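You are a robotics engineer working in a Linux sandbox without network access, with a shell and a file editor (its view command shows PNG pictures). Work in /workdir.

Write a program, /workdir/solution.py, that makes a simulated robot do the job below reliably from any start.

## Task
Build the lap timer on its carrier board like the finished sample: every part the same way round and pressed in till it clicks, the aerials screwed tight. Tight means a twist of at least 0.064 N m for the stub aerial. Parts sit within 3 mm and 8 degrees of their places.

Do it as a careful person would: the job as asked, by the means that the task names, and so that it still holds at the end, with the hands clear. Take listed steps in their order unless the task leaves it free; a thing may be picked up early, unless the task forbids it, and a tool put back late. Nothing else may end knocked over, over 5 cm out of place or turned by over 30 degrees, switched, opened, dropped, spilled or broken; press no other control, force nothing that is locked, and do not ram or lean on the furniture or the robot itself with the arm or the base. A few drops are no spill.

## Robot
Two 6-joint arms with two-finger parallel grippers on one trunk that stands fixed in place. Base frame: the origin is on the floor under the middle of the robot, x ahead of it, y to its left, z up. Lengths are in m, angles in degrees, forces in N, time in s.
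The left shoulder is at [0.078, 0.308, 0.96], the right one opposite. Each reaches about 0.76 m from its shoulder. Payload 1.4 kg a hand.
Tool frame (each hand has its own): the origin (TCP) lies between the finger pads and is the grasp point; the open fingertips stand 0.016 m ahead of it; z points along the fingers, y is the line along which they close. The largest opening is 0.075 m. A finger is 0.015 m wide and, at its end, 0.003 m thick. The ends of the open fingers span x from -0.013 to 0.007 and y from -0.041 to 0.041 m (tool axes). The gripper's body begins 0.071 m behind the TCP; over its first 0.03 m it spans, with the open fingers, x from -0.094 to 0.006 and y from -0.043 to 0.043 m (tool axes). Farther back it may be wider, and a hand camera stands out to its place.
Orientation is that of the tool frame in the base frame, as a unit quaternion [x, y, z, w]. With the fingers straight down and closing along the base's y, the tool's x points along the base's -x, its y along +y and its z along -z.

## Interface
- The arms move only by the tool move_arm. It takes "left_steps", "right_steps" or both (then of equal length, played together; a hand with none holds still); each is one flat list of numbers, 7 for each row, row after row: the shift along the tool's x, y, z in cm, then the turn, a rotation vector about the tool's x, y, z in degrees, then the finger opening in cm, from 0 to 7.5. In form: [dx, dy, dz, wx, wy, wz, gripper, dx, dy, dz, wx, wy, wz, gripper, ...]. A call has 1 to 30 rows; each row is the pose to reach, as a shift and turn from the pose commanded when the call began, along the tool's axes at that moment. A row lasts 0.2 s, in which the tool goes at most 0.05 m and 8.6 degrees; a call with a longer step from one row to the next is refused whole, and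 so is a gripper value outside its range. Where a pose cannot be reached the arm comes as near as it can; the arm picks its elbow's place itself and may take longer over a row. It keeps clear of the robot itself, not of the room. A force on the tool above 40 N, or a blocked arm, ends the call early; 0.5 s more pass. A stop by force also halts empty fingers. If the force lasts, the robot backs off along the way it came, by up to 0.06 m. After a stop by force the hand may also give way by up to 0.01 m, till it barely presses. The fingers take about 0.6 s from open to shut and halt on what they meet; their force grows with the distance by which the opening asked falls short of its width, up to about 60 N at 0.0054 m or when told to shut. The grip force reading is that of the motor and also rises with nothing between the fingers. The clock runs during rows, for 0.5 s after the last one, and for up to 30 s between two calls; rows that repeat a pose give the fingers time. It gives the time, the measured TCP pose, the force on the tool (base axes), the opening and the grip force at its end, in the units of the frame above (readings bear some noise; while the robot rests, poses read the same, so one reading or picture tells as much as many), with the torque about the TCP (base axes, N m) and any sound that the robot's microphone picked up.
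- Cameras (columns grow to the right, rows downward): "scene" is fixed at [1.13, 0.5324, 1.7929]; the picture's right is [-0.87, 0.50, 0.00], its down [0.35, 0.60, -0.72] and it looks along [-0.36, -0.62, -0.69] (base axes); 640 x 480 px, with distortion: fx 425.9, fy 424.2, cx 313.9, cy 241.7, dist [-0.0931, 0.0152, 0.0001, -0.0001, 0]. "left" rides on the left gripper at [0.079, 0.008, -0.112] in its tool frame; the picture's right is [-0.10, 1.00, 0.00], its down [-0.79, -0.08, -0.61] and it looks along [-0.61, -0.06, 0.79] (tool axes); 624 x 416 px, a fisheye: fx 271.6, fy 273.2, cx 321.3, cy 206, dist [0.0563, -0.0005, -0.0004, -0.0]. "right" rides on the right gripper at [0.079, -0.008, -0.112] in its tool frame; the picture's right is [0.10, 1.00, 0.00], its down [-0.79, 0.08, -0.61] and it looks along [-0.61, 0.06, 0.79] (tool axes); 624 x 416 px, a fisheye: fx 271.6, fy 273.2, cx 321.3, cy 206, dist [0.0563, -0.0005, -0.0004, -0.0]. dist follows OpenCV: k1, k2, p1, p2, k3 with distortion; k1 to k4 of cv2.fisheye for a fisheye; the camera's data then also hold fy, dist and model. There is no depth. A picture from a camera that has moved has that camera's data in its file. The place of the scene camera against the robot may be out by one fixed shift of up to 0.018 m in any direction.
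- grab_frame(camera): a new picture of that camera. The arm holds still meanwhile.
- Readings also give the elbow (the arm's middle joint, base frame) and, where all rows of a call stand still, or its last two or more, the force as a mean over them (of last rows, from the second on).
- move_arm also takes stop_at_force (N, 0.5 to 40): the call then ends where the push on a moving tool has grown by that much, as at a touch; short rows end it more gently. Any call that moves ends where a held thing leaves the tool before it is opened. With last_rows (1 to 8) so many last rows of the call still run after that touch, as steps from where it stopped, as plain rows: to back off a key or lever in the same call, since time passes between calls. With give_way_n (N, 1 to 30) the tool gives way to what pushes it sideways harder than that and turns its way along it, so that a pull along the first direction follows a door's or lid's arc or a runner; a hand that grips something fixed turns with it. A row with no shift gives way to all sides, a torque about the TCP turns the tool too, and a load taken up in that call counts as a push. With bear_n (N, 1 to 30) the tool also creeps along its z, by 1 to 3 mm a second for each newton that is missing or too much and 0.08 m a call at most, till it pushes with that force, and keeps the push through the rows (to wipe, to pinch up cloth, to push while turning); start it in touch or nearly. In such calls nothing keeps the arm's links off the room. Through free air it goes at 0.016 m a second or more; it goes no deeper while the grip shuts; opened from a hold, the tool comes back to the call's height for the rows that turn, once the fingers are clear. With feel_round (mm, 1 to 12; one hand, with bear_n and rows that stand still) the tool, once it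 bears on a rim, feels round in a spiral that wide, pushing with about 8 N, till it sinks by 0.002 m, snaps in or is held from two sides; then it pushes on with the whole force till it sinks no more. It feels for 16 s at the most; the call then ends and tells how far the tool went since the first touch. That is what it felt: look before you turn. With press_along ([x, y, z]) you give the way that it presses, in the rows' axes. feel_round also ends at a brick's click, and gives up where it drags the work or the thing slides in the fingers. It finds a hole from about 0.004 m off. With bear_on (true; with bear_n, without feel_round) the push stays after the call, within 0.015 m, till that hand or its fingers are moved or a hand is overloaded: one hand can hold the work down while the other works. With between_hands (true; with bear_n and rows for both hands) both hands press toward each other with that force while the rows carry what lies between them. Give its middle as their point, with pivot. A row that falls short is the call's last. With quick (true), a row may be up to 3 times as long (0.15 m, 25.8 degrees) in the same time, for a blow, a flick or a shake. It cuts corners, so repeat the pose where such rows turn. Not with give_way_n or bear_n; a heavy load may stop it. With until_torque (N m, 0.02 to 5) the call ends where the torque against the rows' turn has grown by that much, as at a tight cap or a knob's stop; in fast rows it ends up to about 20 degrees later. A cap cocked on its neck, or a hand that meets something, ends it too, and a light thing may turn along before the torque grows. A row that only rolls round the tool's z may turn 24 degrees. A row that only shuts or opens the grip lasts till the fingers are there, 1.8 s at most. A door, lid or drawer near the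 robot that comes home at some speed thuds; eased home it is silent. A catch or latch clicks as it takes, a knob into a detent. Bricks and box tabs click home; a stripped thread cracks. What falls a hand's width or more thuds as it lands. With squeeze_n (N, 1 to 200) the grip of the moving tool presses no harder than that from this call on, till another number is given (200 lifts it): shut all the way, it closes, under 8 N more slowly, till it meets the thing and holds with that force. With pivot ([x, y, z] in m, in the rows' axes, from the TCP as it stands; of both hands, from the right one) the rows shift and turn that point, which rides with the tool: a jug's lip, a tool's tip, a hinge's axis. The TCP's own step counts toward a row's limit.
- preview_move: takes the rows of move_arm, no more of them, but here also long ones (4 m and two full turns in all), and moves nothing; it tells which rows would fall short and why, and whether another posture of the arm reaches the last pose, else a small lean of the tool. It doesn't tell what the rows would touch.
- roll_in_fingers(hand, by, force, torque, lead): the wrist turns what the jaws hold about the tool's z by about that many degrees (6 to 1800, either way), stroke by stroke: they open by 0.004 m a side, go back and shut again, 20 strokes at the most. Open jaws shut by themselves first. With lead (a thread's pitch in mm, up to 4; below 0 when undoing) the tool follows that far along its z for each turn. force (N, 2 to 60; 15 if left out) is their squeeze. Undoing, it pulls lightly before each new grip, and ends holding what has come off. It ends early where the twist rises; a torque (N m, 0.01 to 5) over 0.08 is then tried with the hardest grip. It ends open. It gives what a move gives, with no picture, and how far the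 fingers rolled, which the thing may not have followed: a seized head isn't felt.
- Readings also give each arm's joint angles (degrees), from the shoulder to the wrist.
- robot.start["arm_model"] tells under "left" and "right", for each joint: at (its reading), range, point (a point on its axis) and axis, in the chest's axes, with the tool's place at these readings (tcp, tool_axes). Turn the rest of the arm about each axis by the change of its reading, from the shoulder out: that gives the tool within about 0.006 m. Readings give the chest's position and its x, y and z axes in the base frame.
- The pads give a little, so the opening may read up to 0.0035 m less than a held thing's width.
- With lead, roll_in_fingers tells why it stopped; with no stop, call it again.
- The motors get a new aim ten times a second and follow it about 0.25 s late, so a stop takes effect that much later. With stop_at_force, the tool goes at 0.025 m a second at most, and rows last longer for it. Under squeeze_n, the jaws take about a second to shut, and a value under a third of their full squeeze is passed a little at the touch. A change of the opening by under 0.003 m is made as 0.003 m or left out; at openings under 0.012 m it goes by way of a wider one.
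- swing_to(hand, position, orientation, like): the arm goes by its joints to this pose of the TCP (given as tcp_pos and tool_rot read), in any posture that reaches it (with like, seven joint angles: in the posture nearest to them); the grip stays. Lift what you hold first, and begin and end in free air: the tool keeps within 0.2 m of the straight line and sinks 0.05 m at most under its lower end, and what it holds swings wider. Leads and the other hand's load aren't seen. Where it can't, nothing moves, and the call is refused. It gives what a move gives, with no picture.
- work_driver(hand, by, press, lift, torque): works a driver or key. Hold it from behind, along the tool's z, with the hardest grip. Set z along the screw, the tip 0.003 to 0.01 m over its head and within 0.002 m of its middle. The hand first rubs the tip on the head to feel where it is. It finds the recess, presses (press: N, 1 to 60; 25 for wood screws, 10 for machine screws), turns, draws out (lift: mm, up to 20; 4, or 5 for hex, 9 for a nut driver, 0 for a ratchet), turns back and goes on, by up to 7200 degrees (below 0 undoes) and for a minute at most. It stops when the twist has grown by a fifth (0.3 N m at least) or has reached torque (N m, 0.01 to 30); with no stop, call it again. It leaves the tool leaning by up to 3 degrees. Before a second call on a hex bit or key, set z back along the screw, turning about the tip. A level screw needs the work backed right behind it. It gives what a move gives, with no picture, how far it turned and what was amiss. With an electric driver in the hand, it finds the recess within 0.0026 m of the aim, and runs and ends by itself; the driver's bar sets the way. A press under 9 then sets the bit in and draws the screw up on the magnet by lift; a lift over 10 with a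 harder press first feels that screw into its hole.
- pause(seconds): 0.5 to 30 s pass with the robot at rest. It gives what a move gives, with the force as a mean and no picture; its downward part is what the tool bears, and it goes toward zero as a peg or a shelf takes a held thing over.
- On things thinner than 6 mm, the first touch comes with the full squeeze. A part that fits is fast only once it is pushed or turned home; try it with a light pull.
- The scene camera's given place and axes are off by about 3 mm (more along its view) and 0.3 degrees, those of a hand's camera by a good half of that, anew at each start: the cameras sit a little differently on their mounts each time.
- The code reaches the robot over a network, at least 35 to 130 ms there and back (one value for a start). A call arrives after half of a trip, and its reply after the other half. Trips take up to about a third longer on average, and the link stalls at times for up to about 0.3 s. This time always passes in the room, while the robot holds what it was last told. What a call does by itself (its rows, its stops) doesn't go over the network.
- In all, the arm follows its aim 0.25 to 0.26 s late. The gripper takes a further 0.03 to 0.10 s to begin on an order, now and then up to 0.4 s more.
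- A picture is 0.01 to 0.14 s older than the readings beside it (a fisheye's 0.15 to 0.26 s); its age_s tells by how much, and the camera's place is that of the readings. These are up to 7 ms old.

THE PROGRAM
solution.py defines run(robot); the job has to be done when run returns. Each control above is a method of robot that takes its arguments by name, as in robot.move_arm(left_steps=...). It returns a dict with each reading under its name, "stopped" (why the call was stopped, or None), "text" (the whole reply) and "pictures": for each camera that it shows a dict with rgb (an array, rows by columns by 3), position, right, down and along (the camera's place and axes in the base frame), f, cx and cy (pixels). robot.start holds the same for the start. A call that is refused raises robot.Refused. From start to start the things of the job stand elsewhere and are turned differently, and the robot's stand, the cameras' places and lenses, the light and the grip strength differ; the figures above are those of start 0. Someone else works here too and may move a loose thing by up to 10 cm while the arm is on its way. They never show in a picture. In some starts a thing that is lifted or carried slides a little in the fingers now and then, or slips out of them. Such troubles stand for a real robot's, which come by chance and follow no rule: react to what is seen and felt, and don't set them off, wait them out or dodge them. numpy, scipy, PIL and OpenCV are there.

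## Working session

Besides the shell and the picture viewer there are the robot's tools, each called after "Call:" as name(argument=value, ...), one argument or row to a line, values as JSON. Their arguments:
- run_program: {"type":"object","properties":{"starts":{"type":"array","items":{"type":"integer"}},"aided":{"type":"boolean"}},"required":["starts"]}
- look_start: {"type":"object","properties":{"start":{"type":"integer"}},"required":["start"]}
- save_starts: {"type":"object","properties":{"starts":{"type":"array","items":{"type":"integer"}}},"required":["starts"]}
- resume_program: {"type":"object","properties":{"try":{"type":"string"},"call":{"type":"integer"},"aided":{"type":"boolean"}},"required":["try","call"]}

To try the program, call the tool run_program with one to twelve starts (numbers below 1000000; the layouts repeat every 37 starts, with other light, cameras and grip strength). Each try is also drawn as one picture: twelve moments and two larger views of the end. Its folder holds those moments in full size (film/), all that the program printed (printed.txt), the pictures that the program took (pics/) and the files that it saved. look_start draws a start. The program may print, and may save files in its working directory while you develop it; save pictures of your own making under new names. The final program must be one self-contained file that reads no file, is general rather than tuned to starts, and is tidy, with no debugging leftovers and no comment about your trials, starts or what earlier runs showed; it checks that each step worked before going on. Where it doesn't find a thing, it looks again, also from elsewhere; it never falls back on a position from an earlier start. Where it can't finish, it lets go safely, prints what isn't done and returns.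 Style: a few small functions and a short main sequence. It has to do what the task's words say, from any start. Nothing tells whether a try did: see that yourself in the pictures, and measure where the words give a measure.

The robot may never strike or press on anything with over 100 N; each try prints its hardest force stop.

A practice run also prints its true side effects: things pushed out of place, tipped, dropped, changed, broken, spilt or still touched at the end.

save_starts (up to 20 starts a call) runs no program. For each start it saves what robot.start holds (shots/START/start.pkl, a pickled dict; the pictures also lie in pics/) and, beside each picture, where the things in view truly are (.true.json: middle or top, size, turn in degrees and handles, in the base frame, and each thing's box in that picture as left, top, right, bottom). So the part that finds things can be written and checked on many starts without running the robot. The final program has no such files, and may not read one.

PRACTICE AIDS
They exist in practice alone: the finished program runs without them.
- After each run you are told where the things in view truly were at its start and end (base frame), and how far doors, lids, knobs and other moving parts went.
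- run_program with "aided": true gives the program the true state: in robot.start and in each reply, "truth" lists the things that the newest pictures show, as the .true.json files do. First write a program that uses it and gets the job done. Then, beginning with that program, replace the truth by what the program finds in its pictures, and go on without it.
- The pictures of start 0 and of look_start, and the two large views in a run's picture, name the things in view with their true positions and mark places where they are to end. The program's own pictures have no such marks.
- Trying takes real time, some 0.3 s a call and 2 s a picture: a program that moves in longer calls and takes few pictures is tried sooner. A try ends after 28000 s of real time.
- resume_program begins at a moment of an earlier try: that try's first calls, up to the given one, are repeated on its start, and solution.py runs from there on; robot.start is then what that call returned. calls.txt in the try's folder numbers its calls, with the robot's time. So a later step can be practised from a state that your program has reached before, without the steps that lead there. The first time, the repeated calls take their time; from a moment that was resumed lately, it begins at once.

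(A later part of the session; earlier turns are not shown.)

```bash
cd /workdir; python sm.py 30 | cut -c1-420
```

```text
== 030_start562
  42@82 fuse T-10 >st [65 is not where it was] T40 >40 h x !!
  102@242 buzze T45 >45 h !
  128@309 aeria T-30 >60 h h S
  295@621 aeria T0 >st T0 >st T-40 >50 h S
  482@980 aeria T-1 >st T-30 >60 h h S
  666@1311 aeria T0 >st T-30 >60 h S
  819@1611 recei T45 >45 h !
  845@1677 recei T-5 >st T40 >40 h !
  888@1773 recei T15 >st T40 >40 h !
  931@1861 recei SEAR T36 >st T30 >30 h !
  977@1967 power T30 >30 h !
  1003@2019 displ T-0 >st T40 >40 h x x T24 CARR [1069 did not get down to th] DRAG [1079 lay badly and was drag] [1083 is not where it was] SEAR DRAG [1103 lay badly and was drag] DRAG [1114 lay badly and was drag] DRAG [1123 did not get down to th] DRAG [1134 lay badly and was drag] DRAG [1145 lay badly and was drag] T37 >st T-0 >st T50 >50 h h !
  1217@2806 proce T40 >40 h !
  1242@2852 logge T25 >25 h !
  1268@2911 cell T9 >10 h x !!
  1299@2982 cell T-1 >0 h !
  1319@3026 green T25 >25 h <1341 limit> !
  1346@3072 red T30 >30 h !
  1372@3121 knob T25 >25 h !
  END 1399 calls 3179s wall 7263 cpu 998
== 030_start566
  42@87 fuse T-20 >st T35 >35 h x !!
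  98@230 buzze T19 >st T40 >40 h !!
  145@347 aeria T-25 >65 h S
  281@614 aeria T0 >st T-25 >65 h S
  433@929 aeria T15 >st T-30 >60 h S
  603@1238 aeria T30 >st T-30 >60 h S
  743@1524 recei T35 >35 h !
  768@1586 recei T-0 >st T30 >30 h !
  810@1685 recei T25 >st T40 >40 h !
  854@1787 recei T35 >st T30 >30 h !
  899@1892 power T-5 >st T30 >30 h x h !
  958@2035 displ DRAG [969 lay badly and was drag] T43 >st T25 >25 h !
  1012@2173 proce T-15 >st T20 >20 h !!
  1057@2278 logge T-0 >st T20 >20 h !
  1101@2373 cell T19 >19 h !!
  1122@2424 cell T15 >st T4 >5 h !
  1159@2497 green T-15 >-15 h !
  1184@2553 red T-10 >-10 h !
  1209@2600 knob T-20 >-20 h !
  END 1235 calls 2660s wall 5869 cpu 518
== 030_start567
  42@96 fuse T5 >st T-35 >55 h !
  86@216 buzze T45 >45 h x !!
  127@317 aeria T-25 [136 did not get down to th] T-24 >65 h S
  295@619 aeria T40 >st T-30 >60 h h S
  486@992 aeria T9 >st T35 >st T-35 >55 h h S
  689@1372 aeria BLOC T-0 >st T10 >st T-25 >65 h S
  862@1727 recei T50 >50 h !
  888@1788 recei T0 >st T35 >35 h !
  931@1894 recei T0 >st T45 >45 h !
  974@1985 recei SEAR [993 cannot be reached wher] [997 is not where it was] SEAR T22 >st T30 >30 h !
  1066@2450 power T30 >30 h !
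  1092@2504 displ T35 >35 h h h h x >st [1167 did not go into its so] T51 >50 h h x DRAG [1227 lay badly and was drag] [1231 is not where it was] DRAG [1241 lay badly and was drag] DRAG [1251 lay badly and was drag] [1255 is not where it was] [1259 is not where it was] DRAG [1270 lay badly and was drag] T29 >30 h !
  1296@3221 proce BLOC T11 [1311 does not hold the menu] T-0 >st T25 >25 h !
  1355@3389 logge T10 >st T25 >25 h !
  1399@3488 cell T-1 >0 h !
  END 1420 calls 3534s wall 8174 cpu 1437
== 030_start569
  42@94 fuse T14 >st T-35 >55 h !
  87@224 buzze T55 >55 CARR h >st [123 cannot go in as it is ] DRAG [134 lay badly and was drag] DRAG [144 lay badly and was drag] DRAG [154 lay badly and was drag] DRAG [164 lay badly and was drag] DRAG [175 lay badly and was drag] DRAG [186 lay badly and was drag] DRAG [196 lay badly and was drag] DRAG [206 lay badly and was drag] DRAG [216 lay badly and was drag] DRAG [227 lay badly and was drag] DRAG [237 lay bad
  258@727 aeria T25 >st T-10 >st T-25 >65 CARR h CARR S
  524@1171 aeria T-25 >65 h h h [588 does not hold the stub] [590 cannot be reached wher] T45 >st T-30 <618 left the> [623 does not hold the stub] T-30 >60 h S
  857@1802 aeria BLOC T15 >st T15 >st T-30 >60 h (held) h CARR [944 does not hold the stub] [946 cannot be reached wher] [948 cannot be reached wher] [950 cannot be reached wher] [952 cannot be reached wher] [954 cannot be reached wher] [956 cannot be reached wher] [958 cannot be reached wher] [960 cannot be reached wher] [962 cannot be reached wher] [964 cannot be reached wher]
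  964@2074 aeria CARR [966 cannot be reached wher] [968 cannot be reached wher] [970 cannot be reached wher] [972 cannot be reached wher] [974 cannot be reached wher] [976 cannot be reached wher] [978 cannot be reached wher] [980 cannot be reached wher] [982 cannot be reached wher] [984 cannot be reached wher] [986 cannot be reached wher] [988 cannot be reached wher] [990 cannot be reached wher] [992 cannot be reache
  992@2204 recei T20 CARR >st T50 >50 h h !!
  1051@2364 recei T0 >st T50 >50 h x h !
  1110@2501 recei T50 >50 h <1136 limit> >st [1146 arm was stopped on its] T50 >50 h h !
  1184@2654 recei DRAG [1194 lay badly and was drag] DRAG <1201 limit> [1206 lay badly and was drag] [1210 is not where it was] DRAG [1220 lay badly and was drag] DRAG [1230 lay badly and was drag] DRAG [1239 did not get down to th] [1243 is not where it was] DRAG [1252 did not get down to th] [1256 is not where it was] SEAR [1270 is not where it was] SEAR [1317 loose video receiver w]
  1317@3359 power T40 [1326 does not lie as it did] T40 >40 h h h x
  END 1380 calls 3513s wall 7709 cpu 1432
== 030_start571
  42@78 fuse T44 [52 does not lie as it did] [56 is not where it was] SEAR [106 loose fuse was found]
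  106@487 buzze T50 >None >st T45 >45 h x !!
  164@642 aeria T-25 >65 h S
  323@941 aeria T-2 >st T-30 >60 h [377 does not hold the stub] CARR <440 reach> CARR [449 does not hold the stub] S
  527@1326 aeria T0 >st T-25 >65 h S
  728@1678 aeria [733 is not where it was] T36 >st T-25 CARR >65 h S
  903@2066 recei T45 >45 h !
  928@2124 recei T1 >st T40 >40 h !
  972@2228 recei SEAR T40 >st T45 >45 h !
  1020@2340 recei SEAR T0 >st T35 >35 h !
  1088@2622 power T51 >st T40 >40 h !
  1131@2714 displ T45 >45 h !
  1156@2765 proce T14 >st T30 >30 h !
  1200@2857 logge T14 >st T30 >30 h x h x h h !
  1285@3029 cell T-5 >-5 h !
  1305@3074 cell T37 [1313 does not lie as it did] [1317 is not where it was] T34 [1326 did not get down to th] [1330 is not where it was] DRAG [1341 lay badly and was drag] T45 (held) [1353 does not come up] DRAG [1363 lay badly and was drag] DRAG [1374 lay badly and was drag] T26 [1383 did not get down to th] DRAG [1393 lay badly and was drag] DRAG [1404 lay badly and was drag] T27 >34 h h h h >st [1455 did not go 
  1475@3491 green T30 >30 h !
  END 1501 calls 3541s wall 7841 cpu 1237
== 030_start572
  42@79 fuse T25 >st T-35 >55 h <87 limit> >st [97 arm was stopped on its] T40 >40 h <122 limit> (held) <126 limit> <130 limit> <135 limit> <138 limit> [140 arm was stopped on its] x T45 CARR <156 limit> <161 limit> [163 did not get down to th] <164 limit> [166 arm was stopped on its] <167 limit> [169 arm was stopped on its] <170 limit> [172 arm was stopped on its] <173 limit> [175 arm was stopped on its] <176 limit>
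  187@398 buzze T40 >40 CARR h !
  213@468 aeria T-24 >65 h h h CARR CARR CARR S
  394@829 aeria T-5 >st T-40 >50 h <437 limit reach> <440 limit> <443 limit> <446 limit> <450 limit> <453 limit> <456 limit> [458 arm was stopped on its] <459 limit> <463 limit> <466 limit> [470 arm was stopped on its] T50 [480 does not hold the stub] T-35 >55 h h h (held) h >st [551 did not go onto its st] T-35 >55 h h h h >st [622 did not go onto its st] T-40 >50 h h (held) h (held) >st [681 has shifted in the fin]
  721@1663 aeria DRAG [733 did not get down to th] [737 is not where it was] [742 is not where it was] [746 is not where it was] T49 >st T-35 >55 h S
  901@2178 aeria T50 >st T-35 >55 h S
  1032@2451 recei T35 >35 h x h x h x h x !!
  1114@2660 recei T0 >st T30 >30 h !
  1158@2781 recei T20 >st T30 >30 h x h !
  1216@2916 recei T41 >st T20 >20 h !
  1259@3008 power T20 >20 h x x T17 >st T-37 >st T-0 >st T50 >50 h !
  1373@3268 displ T25 [1381 does not lie as it did] T50 >50 h x h !
  1421@3370 proce T-2 >st T25 >25 h !
  1463@3457 logge T-1 >20 h x h !
  END 1504 calls 3556s wall 8396 cpu 1104
== 030_start574
  42@74 fuse T15 >st T-35 >None >st T-0 >0 h !
  102@226 buzze T35 >35 h x !!
  141@310 aeria T0 >st T50 >-40 h S
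  263@565 aeria T0 >st T50 >-40 h S
  385@814 aeria T0 >st T-30 >60 h S
  507@1065 aeria T-0 >st T50 >-40 h S
  629@1309 recei T45 >45 h !
  655@1366 recei T20 >20 h !
  681@1429 recei T-0 >st T10 >10 h !
  723@1523 recei T-0 >st T5 >5 h !
  767@1622 power T4 >st T5 >5 h !!
  812@1722 displ T29 <819 limit> >30 h !
  840@1774 proce T40 >40 h !
  865@1823 logge T6 >5 h !
  891@1877 cell T-0 >0 h !
  911@1918 cell T0 >0 h !
  931@1965 green T5 >5 h !
  956@2018 red T-0 >0 h x
  983@2076 knob T5 >5 h x h x h x h x !!
  END 1064 calls 2258s wall 5226 cpu 369
== 030_start577
  42@83 fuse T-0 >st T0 >st T-35 >55 h !
  103@242 buzze T35 >35 h x
  131@322 aeria T-30 >60 h h <170 reach> <173 limit> <177 limit> <182 limit> <185 limit> [187 arm was stopped on its] <188 limit> CARR [195 arm was stopped on its] CARR <203 limit> <204 limit> <205 limit> S? T45 [219 did not get down to th] T40 [229 does not lie as it did] [233 is not where it was] T50 (held) [246 does not come up] DRAG <253 limit> <257 limit> <260 limit> [262 did not get down to th] [266 is not wher
  294@908 aeria T40 [305 does not hold the stub] <306 limit> [308 arm was stopped on its] <309 limit> [311 arm was stopped on its] <312 limit> [314 arm was stopped on its] <315 limit> [317 arm was stopped on its] [321 is not where it was] T-10 >st T-40 >50 h CARR <366 limit> <370 limit> <373 limit> <376 limit> [378 arm was stopped on its] <379 limit> <383 limit> <386 limit> <389 limit> [391 arm was stopped on its] <3
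  441@1270 aeria <442 limit> [444 arm was stopped on its] <445 limit> [447 arm was stopped on its] [451 is not where it was] T15 [460 did not get down to th] T-10 [469 did not get down to th] T-0 [480 does not hold the stub] DRAG <487 thud> [491 lay badly and was drag] [495 is not where it was] T35 (held) [508 does not come up] T30 (held) [521 does not come up] DRAG [530 did not get down to th] [534 is not where it w
  552@1695 aeria DRAG [561 did not get down to th] DRAG [570 did not get down to th] T29 (held) [583 does not come up] DRAG [592 did not get down to th] DRAG [601 did not get down to th] T45 [610 did not get down to th] DRAG [619 did not get down to th] DRAG [628 did not get down to th] T30 [637 did not get down to th] DRAG [646 did not get down to th] DRAG [655 did not get down to th] T5 <664 limit> [666 did not get
  672@2025 recei T40 >40 h !
  698@2082 recei T-0 >st T25 >25 h x h !
  756@2233 recei T30 >30 h !
  782@2294 recei T35 >st T20 >20 h !
  825@2385 power T30 >30 h x h !!
  871@2489 displ T25 >25 >st [894 has shifted in the fin] T50 >50 h x h !!
  935@2641 proce T-1 >st T10 >10 h !
  978@2742 logge T-0 >st T15 >15 h h h h >st [1068 did not go into its so] T45 >45 h !
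  1094@2976 cell BLOC T-4 >st T5 >5 h !
  1136@3093 cell T-0 >st T-1 >0 h !
  1173@3170 green T-10 >st T-10 >-10 h x >st [1225 key cap has shifted in] T50 >-40 h x h x h x h x >st [1304 key cap did not go int] T-40 >50 h x h x h x h x >st [1383 key cap did not go int]
  END 1384 calls 3660s wall 8320 cpu 1522
== 030_start579
  42@76 fuse SEAR [79 loose fuse was found]
  79@270 buzze T40 >40 h !
  104@332 aeria T-0 >st T-35 >55 h S
  278@665 aeria T30 >st T-25 >65 <316 limit> <318 limit> h h h [363 does not hold the stub] [367 is not where it was] T40 >st T-30 >60 h [429 does not hold the stub] <442 limit> [449 does not hold the stub] CARR CARR [471 does not hold the stub] CARR [475 is not where it was] [479 is not where it was] DRAG CARR [488 did not get down to th] CARR [492 is not where it was] [496 is not where it was]
  496@1353 aeria T29 >st T-25 >65 h S
  668@1684 aeria [673 is not where it was] [677 is not where it was] [679 cannot be reached wher] [683 is not where it was] [687 is not where it was] [691 is not where it was] [695 is not where it was] SEAR [731 cannot be reached wher] [736 is not where it was] SEAR [743 is not where it was] SEAR CARR CARR [749 is not where it was] SEAR CARR [755 is not where it was] DRAG [764 did not get down to th] [768 is not wher
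  768@2518 recei T0 >st T45 >45 h !
  811@2647 recei T-1 >st T50 >50 h !
  854@2771 recei T10 >st T40 >40 h !
  898@2868 recei T-0 >st T40 >40 h !
  941@2972 power T30 >30 h !
  967@3022 displ T-0 >st T31 >30 h !!
  1012@3115 proce T0 >st T34 >35 h !
  1054@3194 logge T35 >35 h x h h h !!
  1123@3329 cell T-4 >-5 h !
  1144@3375 cell [1148 is not where it was] [1150 cannot be reached wher] [1152 cannot be reached wher] [1154 cannot be reached wher] [1156 cannot be reached wher] [1158 cannot be reached wher] [1160 cannot be reached wher] [1162 cannot be reached wher] [1164 cannot be reached wher] [1166 cannot be reached wher] [1168 cannot be reached wher] [1170 cannot be reached wher]
  END 1171 calls 3513s wall 8386 cpu 1978
== 030_start581
  42@83 fuse T-5 >st T-35 >55 h !
  86@201 buzze T40 >40 h x !!
  127@288 aeria T-40 >50 h S
  262@557 aeria T6 >st T-40 >50 h S
  402@858 aeria T-5 >st T-40 >50 h S
  555@1146 aeria T50 >st T-25 >65 h S
  685@1418 recei T40 >40 h !
  711@1480 recei T41 >40 h x h !
  752@1582 recei T30 >30 h !
  778@1642 recei T-0 [786 does not lie as it did] T0 >st T30 >30 h !
  829@1778 power T50 >st T25 >25 h !!
  873@1877 displ DRAG [883 lay badly and was drag] T20 >st T31 >30 h !
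  925@1987 proce T-0 >st T30 >30 h x h x !!
  993@2136 logge T0 >st T15 >15 h !
  1038@2235 cell T-2 >0 h !
  1058@2283 cell T5 >5 h !
  1078@2327 green T24 >25 h !
  1103@2375 red T25 >25 h !
  1128@2425 knob T-5 >-5 h <1152 limit> x h h h >st [1205 knob did not go into i] T-5 [1213 knob does not lie as i] T-5 >9 h h h h >st >st [1284 knob did not go into i] [1288 knob is not where it w] T15 [1298 does not hold the menu] [1302 knob is not where it w] SEAR [1332 knob is not where it w] SEAR [1361 knob is not where it w] SEAR [1376 knob is not where it w] SEAR [1419 loose menu knob was fo]
  1419@3126 knob SEAR [1450 knob is not where it w] [1454 knob is not where it w] [1458 knob is not where it w] SEAR [1488 knob is not where it w] SEAR [1531 loose menu knob was fo]
  1531@3414 knob SEAR [1552 knob is not where it w] SEAR [1596 knob is not where it w]
  END 1597 calls 3613s wall 7739 cpu 807
== 030_start585
  42@77 fuse T-0 >st T-35 >55 h !
  85@187 buzze T24 >25 h !
  110@257 aeria T10 >st T-40 >50 h S
  252@541 aeria T-0 >st T-40 >50 h S
  407@850 aeria T28 >st T-35 >55 h CARR <453 limit> <456 limit> <460 limit> <464 limit> [466 arm was stopped on its] S
  574@1153 aeria T19 >st T-40 >50 h S
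  728@1463 recei T25 >25 h !
  754@1523 recei T30 >30 h !
  779@1584 recei T0 >st T20 >20 h !
  822@1680 recei T2 >st T30 >30 h !
  866@1776 power [871 is not where it was] T5 >5 h x h h h !
  937@1922 displ T10 >10 h !!
  963@1977 proce T9 >10 h !
  988@2024 logge T25 >st T10 >10 h !
  1031@2115 cell T9 >10 h !!
  1053@2166 cell T-15 >-15 h !
  1074@2209 green T-0 >0 h !
  1100@2262 red T30 >30 h !
  1127@2321 knob T40 >40 h x >st [1159 knob has shifted in th] T-0 [1170 does not hold the menu] T0 >0 h x h x h h <1236 limit> x <1247 limit> x x x x x x x x x x x
  1354@2797 knob x x x x x x <1420 limit> x T15 >15 h !!
  END 1455 calls 3020s wall 6618 cpu 457
== 030_start588
  42@78 fuse T-0 >st T-35 >55 h !
  85@188 buzze T14 >15 h x !!
  120@271 aeria T-0 >st T-30 >60 h S
  250@546 aeria T15 >st T-25 >65 h S
  375@833 aeria T-25 >65 h S
  481@1049 aeria T45 [492 does not hold the stub] [496 is not where it was] SEAR [512 cannot be reached wher] [516 is not where it was] T15 [526 does not hold the stub] [530 is not where it was] [532 cannot be reached wher] BLOC [538 is not where it was] T15 [546 does not lie as it did] [550 is not where it was] [554 is not where it was] [558 is not where it was] [562 is not where it was] SEAR [611 loose stub aerial 
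  611@1825 recei T20 >20 h !
  636@1875 recei T15 >15 >st [658 cannot go in as it is ] T40 >40 h !
  683@1966 recei T10 >10 h x h !
  723@2049 recei T20 >20 h !
  749@2105 power T5 >5 h !
  775@2154 displ T-0 >0 h !
  801@2203 proce T6 >5 h !
  827@2263 logge T10 >10 h x h !
  868@2349 cell T-1 >0 h !
  890@2403 cell T-0 >st T-0 >0 h !
  927@2479 green T6 >0 h !
  952@2529 red T5 >5 h !
  977@2578 knob T5 >5 h h h h >st [1048 knob did not go into i] T5 >5 h !
  1074@2764 aeria SEAR [1112 loose stub aerial was ]
  1112@2856 aeria SEAR [1123 cannot be reached wher] [1127 is not where it was] BLOC [1133 is not where it was] SEAR [1170 loose stub aerial was ]
  END 1171 calls 3026s wall 6966 cpu 1108
```

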